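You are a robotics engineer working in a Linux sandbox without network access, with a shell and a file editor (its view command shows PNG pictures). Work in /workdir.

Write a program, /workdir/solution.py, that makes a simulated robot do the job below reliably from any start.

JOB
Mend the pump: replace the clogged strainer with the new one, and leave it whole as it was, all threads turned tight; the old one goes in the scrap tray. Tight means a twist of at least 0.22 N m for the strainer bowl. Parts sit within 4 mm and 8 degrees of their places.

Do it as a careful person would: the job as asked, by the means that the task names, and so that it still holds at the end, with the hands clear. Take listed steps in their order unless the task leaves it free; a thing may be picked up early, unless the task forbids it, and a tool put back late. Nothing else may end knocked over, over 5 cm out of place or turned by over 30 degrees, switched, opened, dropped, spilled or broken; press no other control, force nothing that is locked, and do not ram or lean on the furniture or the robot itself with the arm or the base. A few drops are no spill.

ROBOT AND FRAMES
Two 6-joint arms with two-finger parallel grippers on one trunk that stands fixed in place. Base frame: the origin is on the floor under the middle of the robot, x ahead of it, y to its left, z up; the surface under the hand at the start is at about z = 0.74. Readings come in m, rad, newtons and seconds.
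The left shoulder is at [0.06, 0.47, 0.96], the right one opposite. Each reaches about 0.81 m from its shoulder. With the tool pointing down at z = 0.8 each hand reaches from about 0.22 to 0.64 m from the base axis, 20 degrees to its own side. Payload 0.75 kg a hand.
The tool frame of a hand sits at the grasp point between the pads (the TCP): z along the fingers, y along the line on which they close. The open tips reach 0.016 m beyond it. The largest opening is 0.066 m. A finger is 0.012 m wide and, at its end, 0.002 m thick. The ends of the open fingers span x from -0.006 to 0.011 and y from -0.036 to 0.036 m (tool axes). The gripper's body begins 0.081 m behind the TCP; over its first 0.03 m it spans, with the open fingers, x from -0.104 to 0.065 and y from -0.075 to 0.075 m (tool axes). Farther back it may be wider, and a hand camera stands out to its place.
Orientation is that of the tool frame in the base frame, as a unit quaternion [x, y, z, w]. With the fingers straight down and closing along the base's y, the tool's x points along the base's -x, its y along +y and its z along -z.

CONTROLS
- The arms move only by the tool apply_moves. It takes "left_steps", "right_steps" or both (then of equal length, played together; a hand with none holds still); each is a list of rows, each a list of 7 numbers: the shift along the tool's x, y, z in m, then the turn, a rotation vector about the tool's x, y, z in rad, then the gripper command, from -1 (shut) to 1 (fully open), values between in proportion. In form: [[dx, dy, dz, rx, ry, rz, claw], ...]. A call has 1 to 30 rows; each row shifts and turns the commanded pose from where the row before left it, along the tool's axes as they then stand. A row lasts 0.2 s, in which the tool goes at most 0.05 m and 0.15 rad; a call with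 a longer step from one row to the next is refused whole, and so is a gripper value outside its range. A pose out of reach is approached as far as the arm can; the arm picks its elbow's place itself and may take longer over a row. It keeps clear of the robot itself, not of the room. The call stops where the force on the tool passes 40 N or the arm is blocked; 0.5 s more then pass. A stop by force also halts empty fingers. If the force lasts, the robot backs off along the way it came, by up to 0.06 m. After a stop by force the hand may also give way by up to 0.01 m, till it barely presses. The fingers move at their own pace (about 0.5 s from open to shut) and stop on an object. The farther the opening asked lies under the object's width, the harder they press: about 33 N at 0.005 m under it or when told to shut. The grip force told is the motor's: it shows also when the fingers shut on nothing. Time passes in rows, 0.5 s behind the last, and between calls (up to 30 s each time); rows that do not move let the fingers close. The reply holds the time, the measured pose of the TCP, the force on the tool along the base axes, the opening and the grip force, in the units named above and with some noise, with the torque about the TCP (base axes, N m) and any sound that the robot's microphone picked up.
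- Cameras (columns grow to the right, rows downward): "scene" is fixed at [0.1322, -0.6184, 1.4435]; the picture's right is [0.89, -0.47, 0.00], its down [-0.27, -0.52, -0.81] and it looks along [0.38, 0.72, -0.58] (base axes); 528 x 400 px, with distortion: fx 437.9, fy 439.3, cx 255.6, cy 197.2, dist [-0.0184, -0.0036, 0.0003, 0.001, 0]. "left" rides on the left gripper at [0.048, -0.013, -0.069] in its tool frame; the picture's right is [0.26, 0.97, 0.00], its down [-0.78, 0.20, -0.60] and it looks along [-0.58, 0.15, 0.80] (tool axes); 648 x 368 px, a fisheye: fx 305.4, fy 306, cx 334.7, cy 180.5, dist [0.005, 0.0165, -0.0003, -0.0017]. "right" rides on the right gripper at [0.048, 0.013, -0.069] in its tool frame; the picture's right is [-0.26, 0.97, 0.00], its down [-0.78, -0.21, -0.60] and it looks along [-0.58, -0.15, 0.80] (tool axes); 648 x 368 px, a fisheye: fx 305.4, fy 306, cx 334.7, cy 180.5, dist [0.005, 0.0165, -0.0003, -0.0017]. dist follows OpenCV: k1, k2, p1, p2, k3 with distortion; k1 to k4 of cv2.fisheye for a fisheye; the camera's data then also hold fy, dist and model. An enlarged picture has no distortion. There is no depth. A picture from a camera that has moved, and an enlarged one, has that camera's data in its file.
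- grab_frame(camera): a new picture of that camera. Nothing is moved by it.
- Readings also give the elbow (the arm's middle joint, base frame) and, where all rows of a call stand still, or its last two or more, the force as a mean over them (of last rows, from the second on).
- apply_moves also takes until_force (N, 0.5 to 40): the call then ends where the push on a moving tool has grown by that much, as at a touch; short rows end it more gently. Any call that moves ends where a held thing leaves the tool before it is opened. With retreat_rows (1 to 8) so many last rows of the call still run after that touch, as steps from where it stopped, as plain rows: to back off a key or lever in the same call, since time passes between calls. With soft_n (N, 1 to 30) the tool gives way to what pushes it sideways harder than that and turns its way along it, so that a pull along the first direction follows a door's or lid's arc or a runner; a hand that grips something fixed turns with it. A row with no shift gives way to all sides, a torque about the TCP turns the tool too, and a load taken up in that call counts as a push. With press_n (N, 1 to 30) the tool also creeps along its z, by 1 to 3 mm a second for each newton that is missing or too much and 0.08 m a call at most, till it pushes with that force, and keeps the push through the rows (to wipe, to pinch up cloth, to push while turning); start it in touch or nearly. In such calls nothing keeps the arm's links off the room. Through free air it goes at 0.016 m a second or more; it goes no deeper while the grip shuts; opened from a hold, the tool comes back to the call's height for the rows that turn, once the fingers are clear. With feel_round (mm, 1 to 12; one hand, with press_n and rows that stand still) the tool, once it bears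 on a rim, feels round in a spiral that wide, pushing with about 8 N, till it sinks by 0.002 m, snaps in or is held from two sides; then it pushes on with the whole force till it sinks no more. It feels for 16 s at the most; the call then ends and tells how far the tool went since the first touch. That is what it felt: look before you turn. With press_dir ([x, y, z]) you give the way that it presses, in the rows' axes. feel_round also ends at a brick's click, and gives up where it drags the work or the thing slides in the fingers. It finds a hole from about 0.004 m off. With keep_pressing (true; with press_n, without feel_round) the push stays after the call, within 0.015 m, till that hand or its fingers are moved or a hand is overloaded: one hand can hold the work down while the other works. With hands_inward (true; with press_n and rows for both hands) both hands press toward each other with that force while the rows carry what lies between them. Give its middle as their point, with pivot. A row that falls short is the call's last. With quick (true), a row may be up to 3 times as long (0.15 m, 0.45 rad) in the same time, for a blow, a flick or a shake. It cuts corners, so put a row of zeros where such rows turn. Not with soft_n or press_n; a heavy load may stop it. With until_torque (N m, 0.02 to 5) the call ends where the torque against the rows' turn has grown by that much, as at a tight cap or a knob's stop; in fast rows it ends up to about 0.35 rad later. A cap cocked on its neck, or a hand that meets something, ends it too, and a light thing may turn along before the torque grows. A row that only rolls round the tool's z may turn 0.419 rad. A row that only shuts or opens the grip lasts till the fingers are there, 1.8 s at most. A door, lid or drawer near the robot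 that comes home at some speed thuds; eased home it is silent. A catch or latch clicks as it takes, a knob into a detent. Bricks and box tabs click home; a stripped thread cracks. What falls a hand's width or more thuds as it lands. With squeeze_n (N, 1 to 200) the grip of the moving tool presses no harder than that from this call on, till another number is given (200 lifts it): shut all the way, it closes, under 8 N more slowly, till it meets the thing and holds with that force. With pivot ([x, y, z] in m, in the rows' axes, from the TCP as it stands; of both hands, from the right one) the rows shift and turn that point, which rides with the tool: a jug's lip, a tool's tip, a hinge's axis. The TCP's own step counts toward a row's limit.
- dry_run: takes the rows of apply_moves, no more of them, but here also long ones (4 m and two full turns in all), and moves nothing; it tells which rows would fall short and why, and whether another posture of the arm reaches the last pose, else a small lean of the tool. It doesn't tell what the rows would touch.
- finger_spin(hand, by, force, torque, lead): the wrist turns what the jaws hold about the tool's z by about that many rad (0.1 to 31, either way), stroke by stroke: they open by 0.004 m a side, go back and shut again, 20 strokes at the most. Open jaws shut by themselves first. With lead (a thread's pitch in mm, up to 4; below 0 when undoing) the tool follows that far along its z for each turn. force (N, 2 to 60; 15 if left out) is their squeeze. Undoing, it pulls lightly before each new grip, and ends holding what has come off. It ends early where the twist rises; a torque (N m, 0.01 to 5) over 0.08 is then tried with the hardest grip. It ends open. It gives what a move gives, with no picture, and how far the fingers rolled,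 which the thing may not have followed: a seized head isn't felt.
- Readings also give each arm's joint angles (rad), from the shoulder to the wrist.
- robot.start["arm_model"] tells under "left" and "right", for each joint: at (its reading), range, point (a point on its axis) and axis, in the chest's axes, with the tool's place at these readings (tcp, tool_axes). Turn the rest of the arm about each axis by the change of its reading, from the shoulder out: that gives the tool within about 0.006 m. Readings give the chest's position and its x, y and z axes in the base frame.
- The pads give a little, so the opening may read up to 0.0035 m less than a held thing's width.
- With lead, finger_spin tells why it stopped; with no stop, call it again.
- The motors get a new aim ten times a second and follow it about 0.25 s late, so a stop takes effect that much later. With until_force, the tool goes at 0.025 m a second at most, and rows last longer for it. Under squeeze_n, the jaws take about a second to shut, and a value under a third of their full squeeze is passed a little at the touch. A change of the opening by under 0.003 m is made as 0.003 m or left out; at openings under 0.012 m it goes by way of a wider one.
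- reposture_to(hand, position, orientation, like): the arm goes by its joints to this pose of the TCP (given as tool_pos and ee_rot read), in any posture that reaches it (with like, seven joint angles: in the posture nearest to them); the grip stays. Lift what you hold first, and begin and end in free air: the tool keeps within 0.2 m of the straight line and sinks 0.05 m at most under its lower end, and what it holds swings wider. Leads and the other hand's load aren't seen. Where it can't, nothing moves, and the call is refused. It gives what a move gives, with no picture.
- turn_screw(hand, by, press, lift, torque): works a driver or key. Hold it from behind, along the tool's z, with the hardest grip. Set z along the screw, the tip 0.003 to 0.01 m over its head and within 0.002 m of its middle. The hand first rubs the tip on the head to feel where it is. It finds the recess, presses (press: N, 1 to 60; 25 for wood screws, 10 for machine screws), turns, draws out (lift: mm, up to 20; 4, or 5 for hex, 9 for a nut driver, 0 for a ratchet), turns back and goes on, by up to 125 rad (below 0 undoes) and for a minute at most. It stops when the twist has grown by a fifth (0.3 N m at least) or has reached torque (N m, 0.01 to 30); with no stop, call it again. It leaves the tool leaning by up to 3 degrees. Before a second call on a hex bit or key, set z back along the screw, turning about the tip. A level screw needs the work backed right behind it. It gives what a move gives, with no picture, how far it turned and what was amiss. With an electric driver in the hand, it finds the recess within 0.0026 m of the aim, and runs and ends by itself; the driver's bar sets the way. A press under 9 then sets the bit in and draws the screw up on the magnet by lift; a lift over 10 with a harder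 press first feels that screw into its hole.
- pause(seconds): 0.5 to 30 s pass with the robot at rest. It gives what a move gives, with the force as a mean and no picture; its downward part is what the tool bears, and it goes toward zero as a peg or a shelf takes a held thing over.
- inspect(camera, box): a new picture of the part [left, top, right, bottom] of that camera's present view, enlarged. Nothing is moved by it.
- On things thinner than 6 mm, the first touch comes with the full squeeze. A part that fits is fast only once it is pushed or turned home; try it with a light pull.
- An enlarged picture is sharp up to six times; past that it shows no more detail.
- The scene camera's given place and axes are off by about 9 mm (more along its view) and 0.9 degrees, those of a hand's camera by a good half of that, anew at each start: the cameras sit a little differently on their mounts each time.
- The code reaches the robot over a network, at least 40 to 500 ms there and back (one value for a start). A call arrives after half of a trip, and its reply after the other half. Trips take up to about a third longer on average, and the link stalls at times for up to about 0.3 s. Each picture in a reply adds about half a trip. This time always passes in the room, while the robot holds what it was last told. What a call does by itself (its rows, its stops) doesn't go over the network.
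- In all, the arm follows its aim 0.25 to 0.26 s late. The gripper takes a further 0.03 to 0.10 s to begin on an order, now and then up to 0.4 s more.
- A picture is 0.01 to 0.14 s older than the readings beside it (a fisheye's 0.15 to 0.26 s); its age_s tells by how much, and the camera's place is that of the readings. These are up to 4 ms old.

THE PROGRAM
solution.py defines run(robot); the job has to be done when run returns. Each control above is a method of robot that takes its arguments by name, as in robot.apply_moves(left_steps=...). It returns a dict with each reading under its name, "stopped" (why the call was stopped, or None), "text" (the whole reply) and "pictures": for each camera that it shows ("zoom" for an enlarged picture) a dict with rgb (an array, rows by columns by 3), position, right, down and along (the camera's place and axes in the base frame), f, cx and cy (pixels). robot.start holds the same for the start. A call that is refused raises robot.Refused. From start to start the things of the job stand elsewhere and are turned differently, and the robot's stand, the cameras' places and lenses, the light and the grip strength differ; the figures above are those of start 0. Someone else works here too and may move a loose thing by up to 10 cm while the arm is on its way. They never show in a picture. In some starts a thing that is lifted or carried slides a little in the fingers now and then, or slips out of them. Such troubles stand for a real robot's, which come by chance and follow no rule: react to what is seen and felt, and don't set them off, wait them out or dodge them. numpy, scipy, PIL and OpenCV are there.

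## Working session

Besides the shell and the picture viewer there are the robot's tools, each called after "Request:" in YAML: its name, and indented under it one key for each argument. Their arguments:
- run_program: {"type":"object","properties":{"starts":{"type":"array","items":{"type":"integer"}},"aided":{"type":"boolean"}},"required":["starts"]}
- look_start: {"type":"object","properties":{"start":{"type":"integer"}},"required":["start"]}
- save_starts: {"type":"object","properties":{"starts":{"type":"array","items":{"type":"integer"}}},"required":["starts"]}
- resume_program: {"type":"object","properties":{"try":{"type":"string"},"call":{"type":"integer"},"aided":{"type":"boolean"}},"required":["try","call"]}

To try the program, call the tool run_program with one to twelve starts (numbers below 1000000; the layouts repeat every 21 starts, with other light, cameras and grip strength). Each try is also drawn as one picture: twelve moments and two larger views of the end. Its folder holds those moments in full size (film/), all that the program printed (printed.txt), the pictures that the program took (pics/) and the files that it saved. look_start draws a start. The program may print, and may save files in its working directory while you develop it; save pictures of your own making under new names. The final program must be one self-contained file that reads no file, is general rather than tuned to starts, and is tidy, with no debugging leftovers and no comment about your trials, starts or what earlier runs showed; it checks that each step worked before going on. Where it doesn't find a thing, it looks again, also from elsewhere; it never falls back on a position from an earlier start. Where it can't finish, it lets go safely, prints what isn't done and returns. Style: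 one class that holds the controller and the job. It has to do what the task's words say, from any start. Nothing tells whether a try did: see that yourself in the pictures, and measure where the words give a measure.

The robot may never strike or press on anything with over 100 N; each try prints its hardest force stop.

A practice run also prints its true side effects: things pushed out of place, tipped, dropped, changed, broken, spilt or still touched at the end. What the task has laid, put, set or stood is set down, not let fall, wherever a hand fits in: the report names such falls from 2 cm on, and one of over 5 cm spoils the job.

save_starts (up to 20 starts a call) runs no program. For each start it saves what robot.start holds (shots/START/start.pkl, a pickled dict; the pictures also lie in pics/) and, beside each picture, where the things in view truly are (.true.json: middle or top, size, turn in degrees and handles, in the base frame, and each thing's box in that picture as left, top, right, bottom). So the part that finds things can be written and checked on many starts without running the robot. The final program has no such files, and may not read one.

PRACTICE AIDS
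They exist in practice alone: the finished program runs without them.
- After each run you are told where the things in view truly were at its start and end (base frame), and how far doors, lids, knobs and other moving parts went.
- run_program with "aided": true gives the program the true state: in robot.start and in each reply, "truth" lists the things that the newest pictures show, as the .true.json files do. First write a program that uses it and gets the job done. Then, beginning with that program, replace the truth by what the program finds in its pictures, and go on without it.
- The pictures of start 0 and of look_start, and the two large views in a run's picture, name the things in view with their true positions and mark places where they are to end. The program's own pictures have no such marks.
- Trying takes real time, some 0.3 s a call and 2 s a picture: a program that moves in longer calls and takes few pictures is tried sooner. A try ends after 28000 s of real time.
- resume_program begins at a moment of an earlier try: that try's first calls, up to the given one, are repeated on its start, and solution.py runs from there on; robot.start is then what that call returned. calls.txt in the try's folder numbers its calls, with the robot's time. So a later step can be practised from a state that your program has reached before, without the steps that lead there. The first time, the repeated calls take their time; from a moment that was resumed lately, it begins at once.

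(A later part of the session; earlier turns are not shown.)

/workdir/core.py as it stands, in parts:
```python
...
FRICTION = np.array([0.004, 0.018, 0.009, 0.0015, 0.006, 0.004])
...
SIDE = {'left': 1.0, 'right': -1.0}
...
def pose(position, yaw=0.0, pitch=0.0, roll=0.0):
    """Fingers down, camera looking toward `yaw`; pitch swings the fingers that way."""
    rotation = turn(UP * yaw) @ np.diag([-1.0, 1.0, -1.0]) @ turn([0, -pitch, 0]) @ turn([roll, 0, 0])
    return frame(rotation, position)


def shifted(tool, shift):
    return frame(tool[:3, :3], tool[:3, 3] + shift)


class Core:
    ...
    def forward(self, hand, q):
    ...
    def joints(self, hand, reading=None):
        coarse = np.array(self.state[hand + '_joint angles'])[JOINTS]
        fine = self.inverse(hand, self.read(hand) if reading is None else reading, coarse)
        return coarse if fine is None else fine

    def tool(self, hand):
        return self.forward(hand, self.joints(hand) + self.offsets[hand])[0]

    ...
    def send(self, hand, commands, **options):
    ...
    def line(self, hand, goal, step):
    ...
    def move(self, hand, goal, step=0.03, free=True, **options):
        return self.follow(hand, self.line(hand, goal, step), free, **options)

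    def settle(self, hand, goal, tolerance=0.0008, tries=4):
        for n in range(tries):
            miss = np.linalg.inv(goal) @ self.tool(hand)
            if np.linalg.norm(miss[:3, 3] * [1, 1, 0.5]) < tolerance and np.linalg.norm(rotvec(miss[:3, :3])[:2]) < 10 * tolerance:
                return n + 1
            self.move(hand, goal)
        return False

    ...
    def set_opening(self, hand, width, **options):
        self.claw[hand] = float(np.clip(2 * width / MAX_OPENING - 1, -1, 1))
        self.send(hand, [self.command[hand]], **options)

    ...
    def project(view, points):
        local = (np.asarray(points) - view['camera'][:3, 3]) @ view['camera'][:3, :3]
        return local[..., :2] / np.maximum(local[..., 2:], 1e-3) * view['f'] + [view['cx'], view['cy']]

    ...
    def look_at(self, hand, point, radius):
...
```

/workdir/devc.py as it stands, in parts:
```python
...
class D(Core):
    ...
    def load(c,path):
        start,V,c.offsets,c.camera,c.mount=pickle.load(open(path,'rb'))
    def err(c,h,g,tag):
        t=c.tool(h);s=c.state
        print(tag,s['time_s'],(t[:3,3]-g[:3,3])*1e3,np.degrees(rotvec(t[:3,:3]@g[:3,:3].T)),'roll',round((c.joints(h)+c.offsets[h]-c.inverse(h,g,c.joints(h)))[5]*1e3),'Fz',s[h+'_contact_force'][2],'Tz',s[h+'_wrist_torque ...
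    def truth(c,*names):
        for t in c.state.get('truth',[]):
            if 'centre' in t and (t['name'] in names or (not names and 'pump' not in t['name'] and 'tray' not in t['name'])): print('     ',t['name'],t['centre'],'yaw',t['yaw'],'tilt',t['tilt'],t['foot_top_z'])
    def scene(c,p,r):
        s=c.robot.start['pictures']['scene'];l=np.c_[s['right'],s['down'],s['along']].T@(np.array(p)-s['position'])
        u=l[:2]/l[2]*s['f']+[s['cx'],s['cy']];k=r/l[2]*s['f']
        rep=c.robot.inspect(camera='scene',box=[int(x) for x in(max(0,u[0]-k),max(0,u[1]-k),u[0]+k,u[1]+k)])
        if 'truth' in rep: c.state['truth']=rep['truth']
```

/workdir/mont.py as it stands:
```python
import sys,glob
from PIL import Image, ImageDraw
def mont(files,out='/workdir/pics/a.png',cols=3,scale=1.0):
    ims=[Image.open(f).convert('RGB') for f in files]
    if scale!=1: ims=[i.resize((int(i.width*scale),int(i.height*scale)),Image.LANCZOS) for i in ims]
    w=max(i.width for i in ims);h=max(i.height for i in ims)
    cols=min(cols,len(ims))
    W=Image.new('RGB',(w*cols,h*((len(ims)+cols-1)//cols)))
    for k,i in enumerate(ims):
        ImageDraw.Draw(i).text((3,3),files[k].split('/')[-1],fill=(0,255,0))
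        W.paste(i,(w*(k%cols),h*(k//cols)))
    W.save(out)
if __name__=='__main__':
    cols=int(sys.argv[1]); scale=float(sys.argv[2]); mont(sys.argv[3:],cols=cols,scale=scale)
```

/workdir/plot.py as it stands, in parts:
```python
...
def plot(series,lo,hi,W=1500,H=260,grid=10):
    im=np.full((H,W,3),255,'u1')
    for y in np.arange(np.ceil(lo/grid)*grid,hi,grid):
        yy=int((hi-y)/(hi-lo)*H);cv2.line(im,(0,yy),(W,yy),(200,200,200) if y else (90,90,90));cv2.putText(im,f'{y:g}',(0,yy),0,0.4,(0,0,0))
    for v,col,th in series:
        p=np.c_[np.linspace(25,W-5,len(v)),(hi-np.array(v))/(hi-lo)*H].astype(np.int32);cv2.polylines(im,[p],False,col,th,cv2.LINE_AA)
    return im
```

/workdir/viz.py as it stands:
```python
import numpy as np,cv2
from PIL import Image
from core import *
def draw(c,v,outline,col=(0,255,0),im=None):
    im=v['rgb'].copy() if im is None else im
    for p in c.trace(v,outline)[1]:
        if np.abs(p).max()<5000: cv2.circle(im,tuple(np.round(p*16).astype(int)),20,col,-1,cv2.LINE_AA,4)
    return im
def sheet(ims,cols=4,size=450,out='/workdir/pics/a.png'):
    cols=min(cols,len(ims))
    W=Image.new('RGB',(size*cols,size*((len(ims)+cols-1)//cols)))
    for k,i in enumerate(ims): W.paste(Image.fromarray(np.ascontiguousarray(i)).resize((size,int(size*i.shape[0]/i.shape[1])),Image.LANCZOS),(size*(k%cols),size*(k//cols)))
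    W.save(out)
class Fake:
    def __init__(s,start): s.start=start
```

View /workdir/pics/a.png

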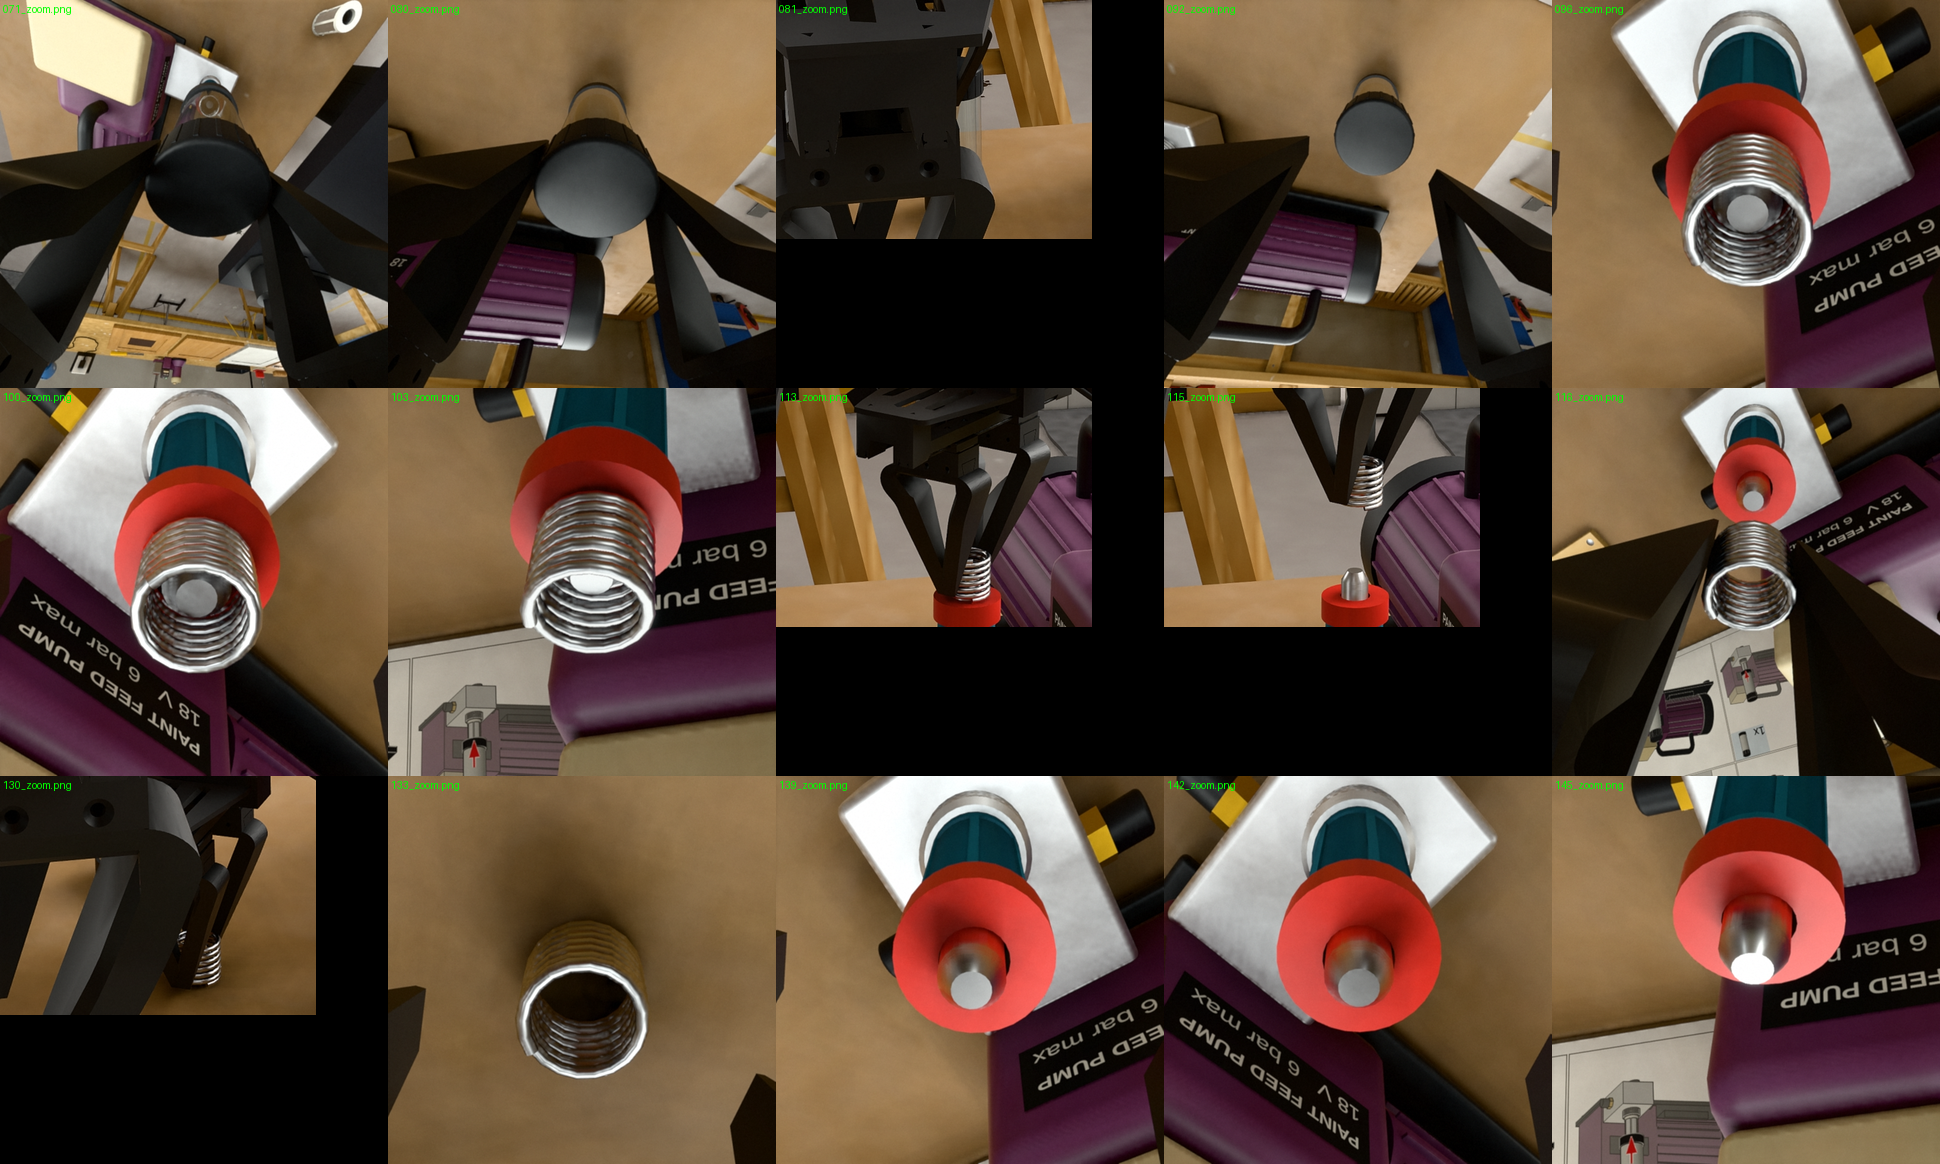

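```bash
cd /workdir; tail -2 runs/012_start4/calls.txt; cat > solution.py <<'E'
import sys,pickle
sys.path.insert(0,'/workdir')
from devc import *
def run(robot):
    c=D(robot,'/workdir/cal4.pkl','012_start4'); h='left'
    b=np.array([0.419,0.1007,0.0])
    def go(g,tag,step=0.03,settle=True,**k):
        c.move(h,g,step,**k)
        ok=c.settle(h,g) if settle else ''
        c.err(h,g,f'{tag} {ok}');return g
    def views(top,r=0.035):
        for d,yaw in [([0,0,0.03],-0.8),([-0.02,0.02,0.03],0.3)]:
            c.move(h,pose(top+np.array(d),yaw));c.state.update(robot.pause(seconds=0.5));c.look_at(h,top-[0,0,0.01],r)
    def held(name): c.look_at(h,c.tool(h)[:3,3],0.05);c.truth(name)
    def pick(p,name,lift,yaw=-0.8):
        go(pose(p+[0,0,0.035],yaw),'above')
        g=go(pose(p,yaw),'at',0.01)
        c.set_opening(h,0,squeeze_n=15);c.err(h,g,'grip');held(name)
        go(shifted(g,[0,0,lift]),'lift',0.006,False);held(name)
    def put(p,name,yaw=-0.5):
        go(pose([p[0],p[1],c.tool(h)[2,3]],yaw),'over',settle=False)
        go(pose(p+[0,0,0.012],yaw),'low');held(name)
        g=go(pose(p,yaw),'down',0.003,False,free=False)
        c.set_opening(h,0.06,squeeze_n=200);c.truth(name)
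        go(shifted(g,[0,0,0.04]),'up',0.01,False);c.look_at(h,p-[0,0,0.01],0.04);c.truth(name)
        go(pose([p[0],p[1],0.94],yaw),'up',settle=False)
    pick(b+[0,0,0.897],'sealing disc',0.05)
    put(np.array([0.40,0.24,0.757]),'sealing disc')
    views(b+[0,0,0.89])
    pick(b+[0,0,0.872],'clogged strainer',0.115)
    put(np.array([0.30,0.08,0.802]),'clogged strainer')
    views(b+[0,0,0.9]);c.scene(b+[0,0,0.85],0.08)
    go(pose([0.29,0.0,0.93],-1.0),'over',settle=False)
    n=np.array([0.288,-0.0445,0.81]);views(n)
    pick(n-[0,0,0.007],'new strainer',0.08)
    go(pose([0.3,0.05,0.99],-0.8),'over',settle=False)
    g=go(pose(b+[0,0,0.98],-0.8),'over rod');held('new strainer');c.scene(b+[0,0,0.92],0.08)
E
```

```text
115 260.7 s pause
116 261.1 s inspect
```

Request:
resume_program:
  try: "runs/012_start4"
  call: 116
  aided: true

```text
start 4: the program ran to its end; ended at 414 s after 82 calls; force stops 2, the hardest at 40 N; side effects: fp strainer is still touched; picture: runs/013_start4/film.png
truly, at the start (base frame, m): new strainer middle [0.289, -0.045, 0.775], turned 31.0 degrees; sealing disc middle [0.42, 0.1, 0.885], turned -90.0 degrees; strainer bowl middle [0.42, 0.1, 0.86], turned -90.0 degrees; clogged strainer middle [0.42, 0.1, 0.844], turned -90.0 degrees; scrap top [0.5, -0.256, 0.744], turned -89.0 degrees; paint feed pump middle [0.497, 0.215, 0.835], turned -90.0 degrees; scrap tray middle [0.5, -0.256, 0.755], turned -89.0 degrees
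truly, at the end (base frame, m): new strainer middle [0.42, 0.1, 0.954], turned 30.0 degrees; sealing disc middle [0.407, 0.236, 0.746], turned -72.0 degrees; spring middle [0.331, 0.2, 0.752], turned -74.0 degrees; strainer bowl middle [0.318, 0.319, 0.804], turned -115.0 degrees; clogged strainer middle [0.302, 0.079, 0.775], turned -72.0 degrees; scrap top [0.5, -0.256, 0.744], turned -89.0 degrees; paint feed pump middle [0.497, 0.215, 0.835], turned -90.0 degrees; pump leaflet middle [0.689, -0.165, 0.873], turned -90.0 degrees; scrap tray middle [0.5, -0.256, 0.755], turned -89.0 degrees
tool passed its limit at 40 N (the readings are from after the stop); the commanded pose is now the measured one 
      sealing disc [0.407, 0.236, 0.746] yaw -72.0 tilt 0 [0.74, 0.752]
up  293.5 [-3.6   3.11 -9.48] [0.78 0.54 0.11] roll 9 Fz 5.1 Tz 0.03 op 0.0603 0.0  
      sealing disc [0.407, 0.236, 0.746] yaw -72.0 tilt 0 [0.74, 0.752]
up  296.9 [ 0.49  1.87 -8.18] [ 0.52  0.14 -0.08] roll -1 Fz 2.9 Tz -0.01 op 0.0603 0.2  
above False 317.8 [ -0.01   0.72 -11.42] [0.89 0.56 0.09] roll 3 Fz -4.1 Tz 0.01 op 0.0603 0.1  
at 2 321.7 [ 0.58 -0.37  0.07] [-0.1  -0.25 -0.17] roll -2 Fz 1.0 Tz 0.02 op 0.0603 0.1  
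grip 324.4 [ 0.48 -0.26 -0.13] [-0.06 -0.15 -0.13] roll -2 Fz 0.0 Tz 0.06 op 0.0285 12.9  
      clogged strainer [0.421, 0.101, 0.844] yaw -89.0 tilt 0 [0.809, 0.879]
lift  330.6 [-0.03 -0.11 -1.43] [ 0.03 -0.09  0.36] roll 7 Fz 3.8 Tz 0.02 op 0.0285 12.5  
      clogged strainer [0.42, 0.101, 0.958] yaw -89.0 tilt 0 [0.923, 0.993]
over  333.7 [0.77 1.15 0.26] [ 0.03 -0.65  0.25] roll 7 Fz -4.1 Tz 0.06 op 0.0285 12.6  
low False 343.3 [ 0.63 -0.05  0.9 ] [ 0.11 -0.13  0.19] roll 5 Fz 0.6 Tz 0.04 op 0.0285 12.1  
      clogged strainer [0.302, 0.08, 0.787] yaw -71.0 tilt 0 [0.752, 0.822]
down  346.4 [ 0.45 -0.89  0.99] [-0.02 -0.08 -0.2 ] roll -2 Fz 0.7 Tz -0.01 op 0.0285 12.7  
      clogged strainer [0.302, 0.079, 0.775] yaw -72.0 tilt 0 [0.74, 0.81]
up  350.1 [0.   0.15 0.79] [ 0.16 -0.07 -0.08] roll 1 Fz -0.8 Tz 0.02 op 0.0603 0.0  
      clogged strainer [0.302, 0.079, 0.775] yaw -72.0 tilt 0 [0.74, 0.81]
up  353.1 [-0.55  0.91  0.09] [ 0.02 -0.14 -0.31] roll -4 Fz -1.7 Tz 0.02 op 0.0603 0.1  
over  367.7 [ 0.78 -0.06 -1.63] [ 0.21 -0.1  -0.15] roll -2 Fz -2.3 Tz 0.0 op 0.0603 0.1  
above 3 384.6 [-0.04 -0.02  0.54] [-0.14  0.05 -0.26] roll -6 Fz -2.0 Tz 0.04 op 0.0603 0.1  
at False 393.9 [-0.13  0.45 -1.45] [-0.05  0.04  0.09] roll 1 Fz -1.9 Tz -0.01 op 0.0603 0.0  
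grip 396.8 [ 0.79  1.43 -0.62] [ 0.33 -0.25 -0.01] roll 2 Fz -0.1 Tz -0.02 op 0.0285 12.5  
      new strainer [0.29, -0.043, 0.775] yaw 30.0 tilt 0 [0.74, 0.81]
lift  401.7 [-0.25 -0.59  0.23] [-0.24  0.07 -0.09] roll -2 Fz 0.7 Tz -0.03 op 0.0285 12.5  
      new strainer [0.289, -0.046, 0.856] yaw 30.0 tilt 1 [0.821, 0.891]
over  404.8 [0.13 0.13 3.7 ] [-0.36 -0.51 -0.26] roll -3 Fz -2.5 Tz 0.03 op 0.0285 12.8  
over rod 4 412.6 [ 0.07 -0.1   0.66] [-0.07 -0.05 -0.07] roll -1 Fz -2.1 Tz -0.03 op 0.0285 12.5  
      new strainer [0.42, 0.1, 0.954] yaw 30.0 tilt 0 [0.919, 0.989]
```

```bash
cd /workdir; head -18 runs/013_start4/printed.txt | cut -c1-260; python3 mont.py 6 0.5 runs/013_start4/pics/*zoom.png
```

```text
resume 259.3 260.8
above 3 266.5 [-0.08 -0.43  0.56] [-0.04  0.07  0.07] roll 1 Fz -3.6 Tz 0.01 op 0.066 0.1  
at 1 268.8 [ 0.17  0.51 -0.42] [ 0.26 -0.04  0.08] roll 3 Fz -3.7 Tz 0.05 op 0.066 0.0  
grip 271.7 [ 0.56 -0.    0.58] [ 0.07 -0.21 -0.03] roll 1 Fz -0.6 Tz 0.03 op 0.0333 12.7  
      sealing disc [0.421, 0.101, 0.885] yaw -91.0 tilt 0 [0.879, 0.891]
lift  275.6 [ 0.34 -1.12  0.66] [-0.23 -0.1   0.13] roll 3 Fz -0.9 Tz -0.04 op 0.0333 12.2  
      sealing disc [0.42, 0.099, 0.935] yaw -91.0 tilt 0 [0.929, 0.941]
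over  278.7 [ 0.49 -0.87  3.03] [-0.41 -0.34  0.1 ] roll 1 Fz 2.1 Tz 0.02 op 0.0333 12.4  
low False 288.1 [ 6.16 -5.   12.72] [-1.3  -1.99 -0.05] roll 2 Fz -0.3 Tz -0.05 op 0.0333 12.8 stopped in row 3 (left hand): the force on the tool passed its limit at 40 N (the readings are from after the stop); the commanded pose is now the measured one 
      sealing disc [0.408, 0.235, 0.77] yaw -73.0 tilt 2 [0.763, 0.777]
down  290.2 [ 9.98 -6.85 22.53] [-1.99 -3.23 -0.07] roll 4 Fz 0.8 Tz -0.03 op 0.0333 12.8 stopped in row 4 (left hand): the force on the tool passed its limit at 40 N (the readings are from after the stop); the commanded pose is now the measured one 
      sealing disc [0.407, 0.236, 0.746] yaw -72.0 tilt 0 [0.74, 0.752]
up  293.5 [-3.6   3.11 -9.48] [0.78 0.54 0.11] roll 9 Fz 5.1 Tz 0.03 op 0.0603 0.0  
      sealing disc [0.407, 0.236, 0.746] yaw -72.0 tilt 0 [0.74, 0.752]
up  296.9 [ 0.49  1.87 -8.18] [ 0.52  0.14 -0.08] roll -1 Fz 2.9 Tz -0.01 op 0.0603 0.2  
above False 317.8 [ -0.01   0.72 -11.42] [0.89 0.56 0.09] roll 3 Fz -4.1 Tz 0.01 op 0.0603 0.1  
at 2 321.7 [ 0.58 -0.37  0.07] [-0.1  -0.25 -0.17] roll -2 Fz 1.0 Tz 0.02 op 0.0603 0.1  
grip 324.4 [ 0.48 -0.26 -0.13] [-0.06 -0.15 -0.13] roll -2 Fz 0.0 Tz 0.06 op 0.0285 12.9  
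```

View /workdir/pics/a.png

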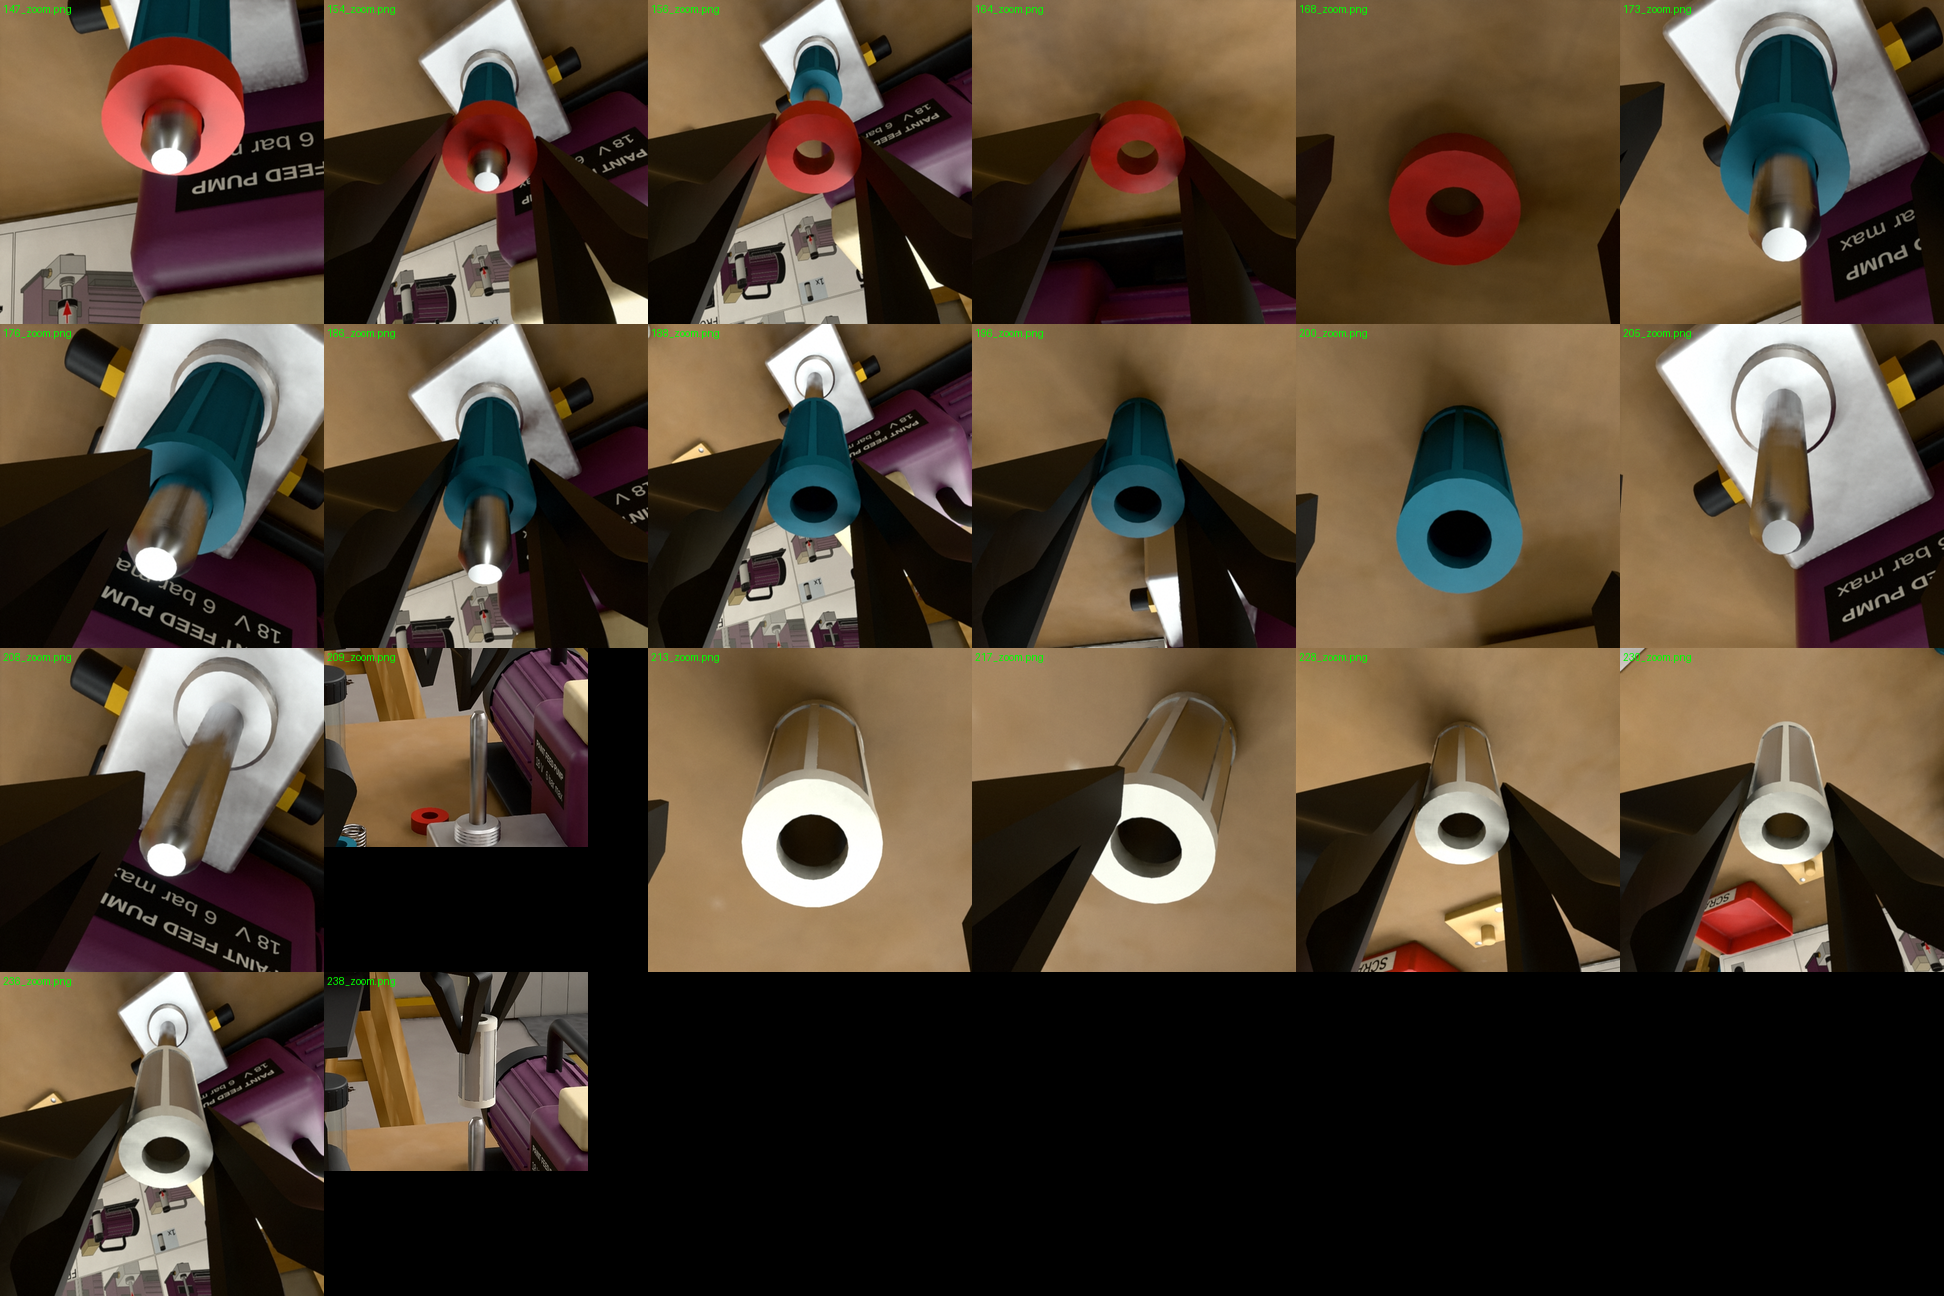

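View /workdir/runs/013_start4/film.png

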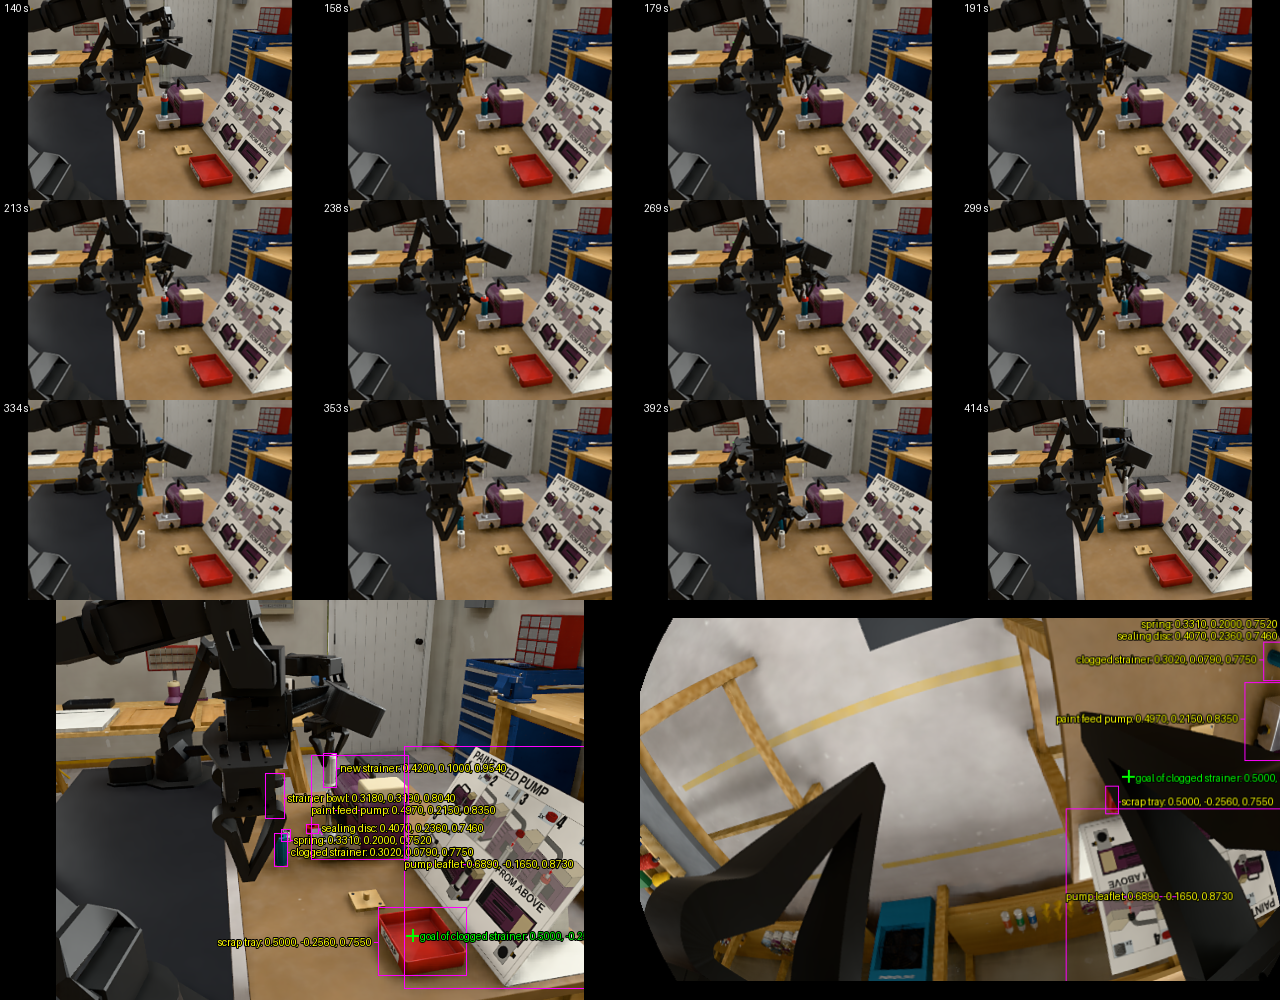

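```bash
cd /workdir; cat > solution.py <<'E'
import sys,pickle
sys.path.insert(0,'/workdir')
from devc import *
def run(robot):
    c=D(robot,'/workdir/cal4.pkl'); out=[]
    c.move('left',pose([0.33,0.22,1.04],0))
    g=pose([0.33,-0.13,1.10],1.2,0.3);c.move('right',g)
    g=pose([0.33,-0.10,1.12],1.45,0.9);c.move('right',g);c.err('right',g,'r')
    for yaw in (0,-1.57,1.57):
        c.move('left',pose([0.33,0.22,1.04],yaw));c.state.update(robot.pause(seconds=0.5))
        v=c.look_at('right',[0.33,0.22,1.13],0.2);v['other']=c.tool('left');out.append(v)
    pickle.dump(out,open('o.pkl','wb'))
E
python3 - <<'E'
import json,glob,numpy as np
for s in range(20):
    T={}
    for f in glob.glob(f'/workdir/shots/{s}/pics/*.true.json'):
        for t in json.load(open(f))['things']: T[t['name']]=t
    p=T.get('paint feed pump');b=T.get('strainer bowl')
    g=lambda n:(T[n].get('centre')[:2],T[n]['yaw']) if n in T else None
    print(s,g('strainer bowl'),g('paint feed pump'),g('pump leaflet'),'new',g('new strainer'),'tray',g('scrap tray'))
E
```

```text
0 ([0.47, 0.15], -90.0) ([0.547, 0.265], -90.0) None new ([0.527, -0.08], -52.0) tray ([0.48, -0.222], -99.0)
1 ([0.42, 0.2], -90.0) ([0.497, 0.315], -90.0) None new ([0.355, -0.013], -108.0) tray ([0.369, -0.157], -69.0)
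2 ([0.47, 0.15], -90.0) ([0.547, 0.265], -90.0) None new ([0.315, 0.12], -172.0) tray ([0.411, -0.146], -57.0)
3 ([0.42, 0.1], -90.0) ([0.497, 0.215], -90.0) None new ([0.422, -0.003], 84.0) tray ([0.463, -0.26], -114.0)
4 ([0.42, 0.1], -90.0) ([0.497, 0.215], -90.0) None new ([0.289, -0.045], 31.0) tray ([0.5, -0.256], -89.0)
5 ([0.42, 0.2], -90.0) ([0.497, 0.315], -90.0) None new ([0.422, 0.062], -151.0) tray ([0.397, -0.146], -100.0)
6 ([0.37, 0.15], -90.0) ([0.447, 0.265], -90.0) ([0.639, -0.115], -90.0) new ([0.487, -0.075], -166.0) tray ([0.451, -0.206], -71.0)
7 ([0.368, 0.156], -45.0) ([0.341, 0.291], -45.0) None new ([0.286, 0.097], 47.0) tray None
8 ([0.509, 0.156], -45.0) ([0.482, 0.291], -45.0) None new ([0.456, 0.084], 35.0) tray None
9 ([0.42, 0.2], -90.0) ([0.497, 0.315], -90.0) None new ([0.36, -0.03], -42.0) tray ([0.426, -0.199], -87.0)
10 ([0.368, 0.226], -45.0) ([0.341, 0.362], -45.0) None new ([0.278, 0.182], -89.0) tray None
11 ([0.37, -0.05], -90.0) ([0.447, 0.065], -90.0) ([0.628, -0.325], -92.0) new ([0.432, -0.154], 164.0) tray ([0.327, -0.365], -111.0)
12 ([0.47, 0.15], -90.0) ([0.547, 0.265], -90.0) None new ([0.436, 0.014], 100.0) tray ([0.422, -0.226], -103.0)
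13 ([0.42, 0.3], -90.0) ([0.497, 0.415], -90.0) None new ([0.51, 0.038], -177.0) tray None
14 ([0.47, 0.15], -90.0) ([0.547, 0.265], -90.0) None new ([0.347, 0.026], 44.0) tray ([0.492, -0.194], -67.0)
15 ([0.47, 0.15], -90.0) ([0.547, 0.265], -90.0) None new ([0.573, -0.126], -29.0) tray ([0.378, -0.168], -55.0)
16 ([0.42, 0.2], -90.0) ([0.497, 0.315], -90.0) None new ([0.54, 0.097], -144.0) tray ([0.338, -0.158], -111.0)
17 ([0.438, 0.156], -45.0) ([0.412, 0.291], -45.0) None new ([0.477, 0.028], 127.0) tray None
18 ([0.47, 0.15], -90.0) ([0.547, 0.265], -90.0) None new ([0.495, 0.013], 131.0) tray ([0.522, -0.173], -85.0)
19 ([0.42, 0.1], -90.0) ([0.497, 0.215], -90.0) None new ([0.332, 0.069], 169.0) tray ([0.498, -0.266], -87.0)
```

Request:
run_program:
  starts: [4]
  aided: true

```text
start 4: the program ran to its end; ended at 28 s after 13 calls; force stops 0; side effects: none; picture: runs/014_start4/film.png
truly, at the start (base frame, m): new strainer middle [0.289, -0.045, 0.775], turned 31.0 degrees; sealing disc middle [0.42, 0.1, 0.885], turned -90.0 degrees; strainer bowl middle [0.42, 0.1, 0.86], turned -90.0 degrees; clogged strainer middle [0.42, 0.1, 0.844], turned -90.0 degrees; scrap top [0.5, -0.256, 0.744], turned -89.0 degrees; paint feed pump middle [0.497, 0.215, 0.835], turned -90.0 degrees; scrap tray middle [0.5, -0.256, 0.755], turned -89.0 degrees
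truly, at the end (base frame, m): new strainer middle [0.289, -0.045, 0.775], turned 31.0 degrees; sealing disc middle [0.42, 0.1, 0.885], turned -90.0 degrees; strainer bowl middle [0.42, 0.1, 0.86], turned -90.0 degrees; clogged strainer middle [0.42, 0.1, 0.844], turned -90.0 degrees; scrap top [0.5, -0.256, 0.744], turned -89.0 degrees; paint feed pump middle [0.497, 0.215, 0.835], turned -90.0 degrees; scrap tray middle [0.5, -0.256, 0.755], turned -89.0 degrees
r 8.7 [ 0.12 -0.4   0.14] [ 0.   -0.05  0.07] roll -3 Fz -0.9 Tz -0.21 op 0.066 0.1
```

```bash
cd /workdir; python3 - <<'E'
from viz import *
import pickle
V=pickle.load(open('runs/014_start4/o.pkl','rb'));ims=[]
for k,v in enumerate(V):
    im=(255*(v['rgb']/255.)**0.55).astype(np.uint8);T=v['other']
    def P(p): return tuple(np.round(Core.project(v,T[:3,:3]@np.array(p)+T[:3,3])).astype(int))
    ax=0 if k==0 else 1
    for a in np.arange(-0.14,0.141,0.02):
        p=np.zeros(3);q=np.zeros(3);p[ax]=q[ax]=a;q[2]=-0.24;cv2.line(im,P(p),P(q),(0,255,0) if abs(a)>1e-6 else (255,0,0),1)
        cv2.putText(im,f'{a*100:.0f}',P(p),0,0.35,(0,0,255))
    for z in np.arange(-0.24,0.001,0.02):
        p=np.array([0,0,z]);q=p.copy();p[ax]=-.14;q[ax]=.14;cv2.line(im,P(p),P(q),(0,255,0),1);cv2.putText(im,f'{z*100:.0f}',P(q),0,0.35,(0,0,255))
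    cv2.circle(im,P([0.048,-0.013,-0.069]),4,(255,255,0),-1)
    ims.append(im)
sheet(ims,3,648)
E
```

```text
(no output)
```

View /workdir/pics/a.png

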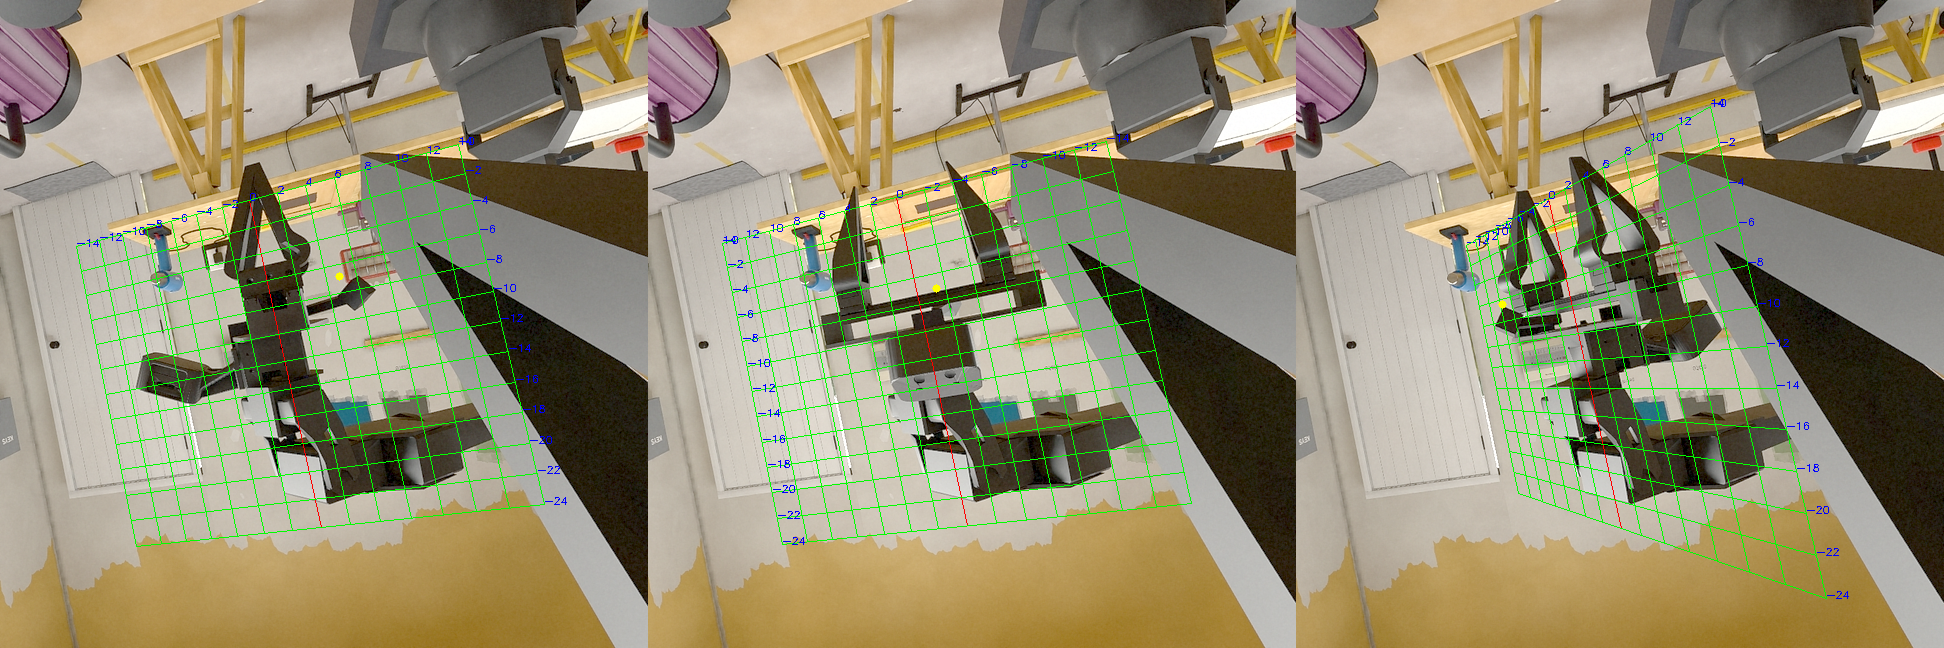

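```bash
cd /workdir; cat > solution.py <<'E'
import sys,pickle
sys.path.insert(0,'/workdir')
from core import *
def run(robot):
    c=Core(robot);rec=[];rng=np.random.default_rng(int(abs(robot.start['left_tool_pos'][0])*1e4))
    for h in SIDE:
        s=SIDE[h];o='left' if h=='right' else 'right'
        c.move(o,pose([0.2,-0.5*s,1.1]))
        c.lead[h][:]=0
        for k in range(22):
            while 1:
                p=np.array([rng.uniform(0.25,0.5),s*rng.uniform(0,0.4),rng.uniform(0.98,1.06)])
                a=np.arctan2(p[1]-0.47*s,p[0]-0.06);pitch=rng.choice([0,0,0,0.4]);g=pose(p,a+rng.uniform(-1,1)*(1 if pitch==0 else .3),pitch)
                if np.linalg.norm(p-0.2*g[:3,2]-[0.06,0.47*s,0.96])<0.58 and p[0]<0.52-0.3*max(0,-p[1]+0.12): break
            for i,t in enumerate([g,shifted(g,[0,0,-0.025]),shifted(g,rng.normal(0,0.012,3)*[1,1,0.5])]):
                try: path=c.line(h,t,0.03 if i==0 else 0.006)
                except RuntimeError: continue
                cmds=[c.forward(h,q)[0] for q in [*path[1:],path[-1],path[-1]]]
                for n in range(0,len(cmds),30): c.send(h,cmds[n:n+30])
                got=c.joints(h)
                if i==1: c.state.update(robot.pause(seconds=2))
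                rec.append((h,i,path,got,c.joints(h)))
        c.lead[h]=np.array([-FRICTION,FRICTION])
    pickle.dump((robot.start,rec),open('rec.pkl','wb'))
E
```

```text
(no output)
```

Request:
run_program:
  starts: [1,3,4]
  aided: true

```text
start 1: the program ran to its end; ended at 459 s after 178 calls; force stops 0; side effects: none; picture: runs/015_start1/film.png
truly, at the start (base frame, m): new strainer middle [0.355, -0.013, 0.775], turned -108.0 degrees; sealing disc middle [0.42, 0.2, 0.885], turned -90.0 degrees; strainer bowl middle [0.42, 0.2, 0.86], turned -90.0 degrees; clogged strainer middle [0.42, 0.2, 0.844], turned -90.0 degrees; scrap top [0.369, -0.157, 0.744], turned -69.0 degrees; scrap tray middle [0.369, -0.157, 0.755], turned -69.0 degrees; paint feed pump middle [0.497, 0.315, 0.835], turned -90.0 degrees
truly, at the end (base frame, m): new strainer middle [0.355, -0.013, 0.775], turned -108.0 degrees; sealing disc middle [0.42, 0.2, 0.885], turned -90.0 degrees; strainer bowl middle [0.42, 0.2, 0.86], turned -90.0 degrees; clogged strainer middle [0.42, 0.2, 0.844], turned -90.0 degrees; scrap top [0.369, -0.157, 0.744], turned -69.0 degrees; scrap tray middle [0.369, -0.157, 0.755], turned -69.0 degrees; pump leaflet middle [0.689, -0.065, 0.873], turned -90.0 degrees

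start 3: the program ran to its end; ended at 469 s after 178 calls; force stops 0; side effects: none; picture: runs/015_start3/film.png
truly, at the start (base frame, m): new strainer middle [0.422, -0.003, 0.775], turned 84.0 degrees; sealing disc middle [0.42, 0.1, 0.885], turned -90.0 degrees; spring middle [0.42, 0.1, 0.903], turned -90.0 degrees; strainer bowl middle [0.42, 0.1, 0.86], turned -90.0 degrees; clogged strainer middle [0.42, 0.1, 0.844], turned -90.0 degrees; scrap top [0.463, -0.26, 0.744], turned -114.0 degrees; paint feed pump middle [0.497, 0.215, 0.835], turned -90.0 degrees; scrap tray middle [0.463, -0.26, 0.755], turned -114.0 degrees
truly, at the end (base frame, m): new strainer middle [0.422, -0.003, 0.775], turned 84.0 degrees; sealing disc middle [0.42, 0.1, 0.885], turned -90.0 degrees; spring middle [0.42, 0.1, 0.903], turned -90.0 degrees; strainer bowl middle [0.42, 0.1, 0.86], turned -90.0 degrees; clogged strainer middle [0.42, 0.1, 0.844], turned -90.0 degrees; scrap top [0.463, -0.26, 0.744], turned -114.0 degrees; paint feed pump middle [0.497, 0.215, 0.835], turned -90.0 degrees; scrap tray middle [0.463, -0.26, 0.755], turned -114.0 degrees

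start 4: the program ran to its end; ended at 465 s after 178 calls; force stops 0; side effects: none; picture: runs/015_start4/film.png
truly, at the start (base frame, m): new strainer middle [0.289, -0.045, 0.775], turned 31.0 degrees; sealing disc middle [0.42, 0.1, 0.885], turned -90.0 degrees; strainer bowl middle [0.42, 0.1, 0.86], turned -90.0 degrees; clogged strainer middle [0.42, 0.1, 0.844], turned -90.0 degrees; scrap top [0.5, -0.256, 0.744], turned -89.0 degrees; paint feed pump middle [0.497, 0.215, 0.835], turned -90.0 degrees; scrap tray middle [0.5, -0.256, 0.755], turned -89.0 degrees
truly, at the end (base frame, m): new strainer middle [0.289, -0.045, 0.775], turned 31.0 degrees; sealing disc middle [0.42, 0.1, 0.885], turned -90.0 degrees; strainer bowl middle [0.42, 0.1, 0.86], turned -90.0 degrees; clogged strainer middle [0.42, 0.1, 0.844], turned -90.0 degrees; scrap top [0.5, -0.256, 0.744], turned -89.0 degrees; scrap tray middle [0.5, -0.256, 0.755], turned -89.0 degrees; pump leaflet middle [0.689, -0.165, 0.873], turned -90.0 degrees
```

```bash
cd /workdir; cat > fr.py <<'E'
from viz import *
import pickle
import matplotlib; matplotlib.use('Agg'); import matplotlib.pyplot as plt
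fig,ax=plt.subplots(4,6,figsize=(19,11))
for si,s in enumerate([1,3,4]):
    start,rec=pickle.load(open(f'runs/015_start{s}/rec.pkl','rb'));c=Core(Fake(start))
    for h,i,path,got,late in rec:
        J=c.forward(h,path[-1])[1];e=(got-path[-1])*1e3;d=(path[-1]-path[-2])*1e3;tot=(path[-1]-path[0])*1e3
        for j in range(6):
            col='r' if tot[j]>25 and d[j]>0 else 'b' if tot[j]<-25 and d[j]<0 else '0.7'
            x=J[2,j] if j in(1,2,3,4) else -J[2,1]
            ax[si,j].plot(x,e[j],'o' if h=='left' else '^',color=col,ms=4,mfc='none' if i else col)
            if i==1: ax[3,j].plot(e[j],(late-got)[j]*1e3,'.k')
plt.tight_layout();plt.savefig('pics/a.png',dpi=95)
E
python3 fr.py
```

```text
Traceback (most recent call last):
  File "/workdir/fr.py", line 3, in <module>
    import matplotlib; matplotlib.use('Agg'); import matplotlib.pyplot as plt
    ^^^^^^^^^^^^^^^^^
ModuleNotFoundError: No module named 'matplotlib'
```

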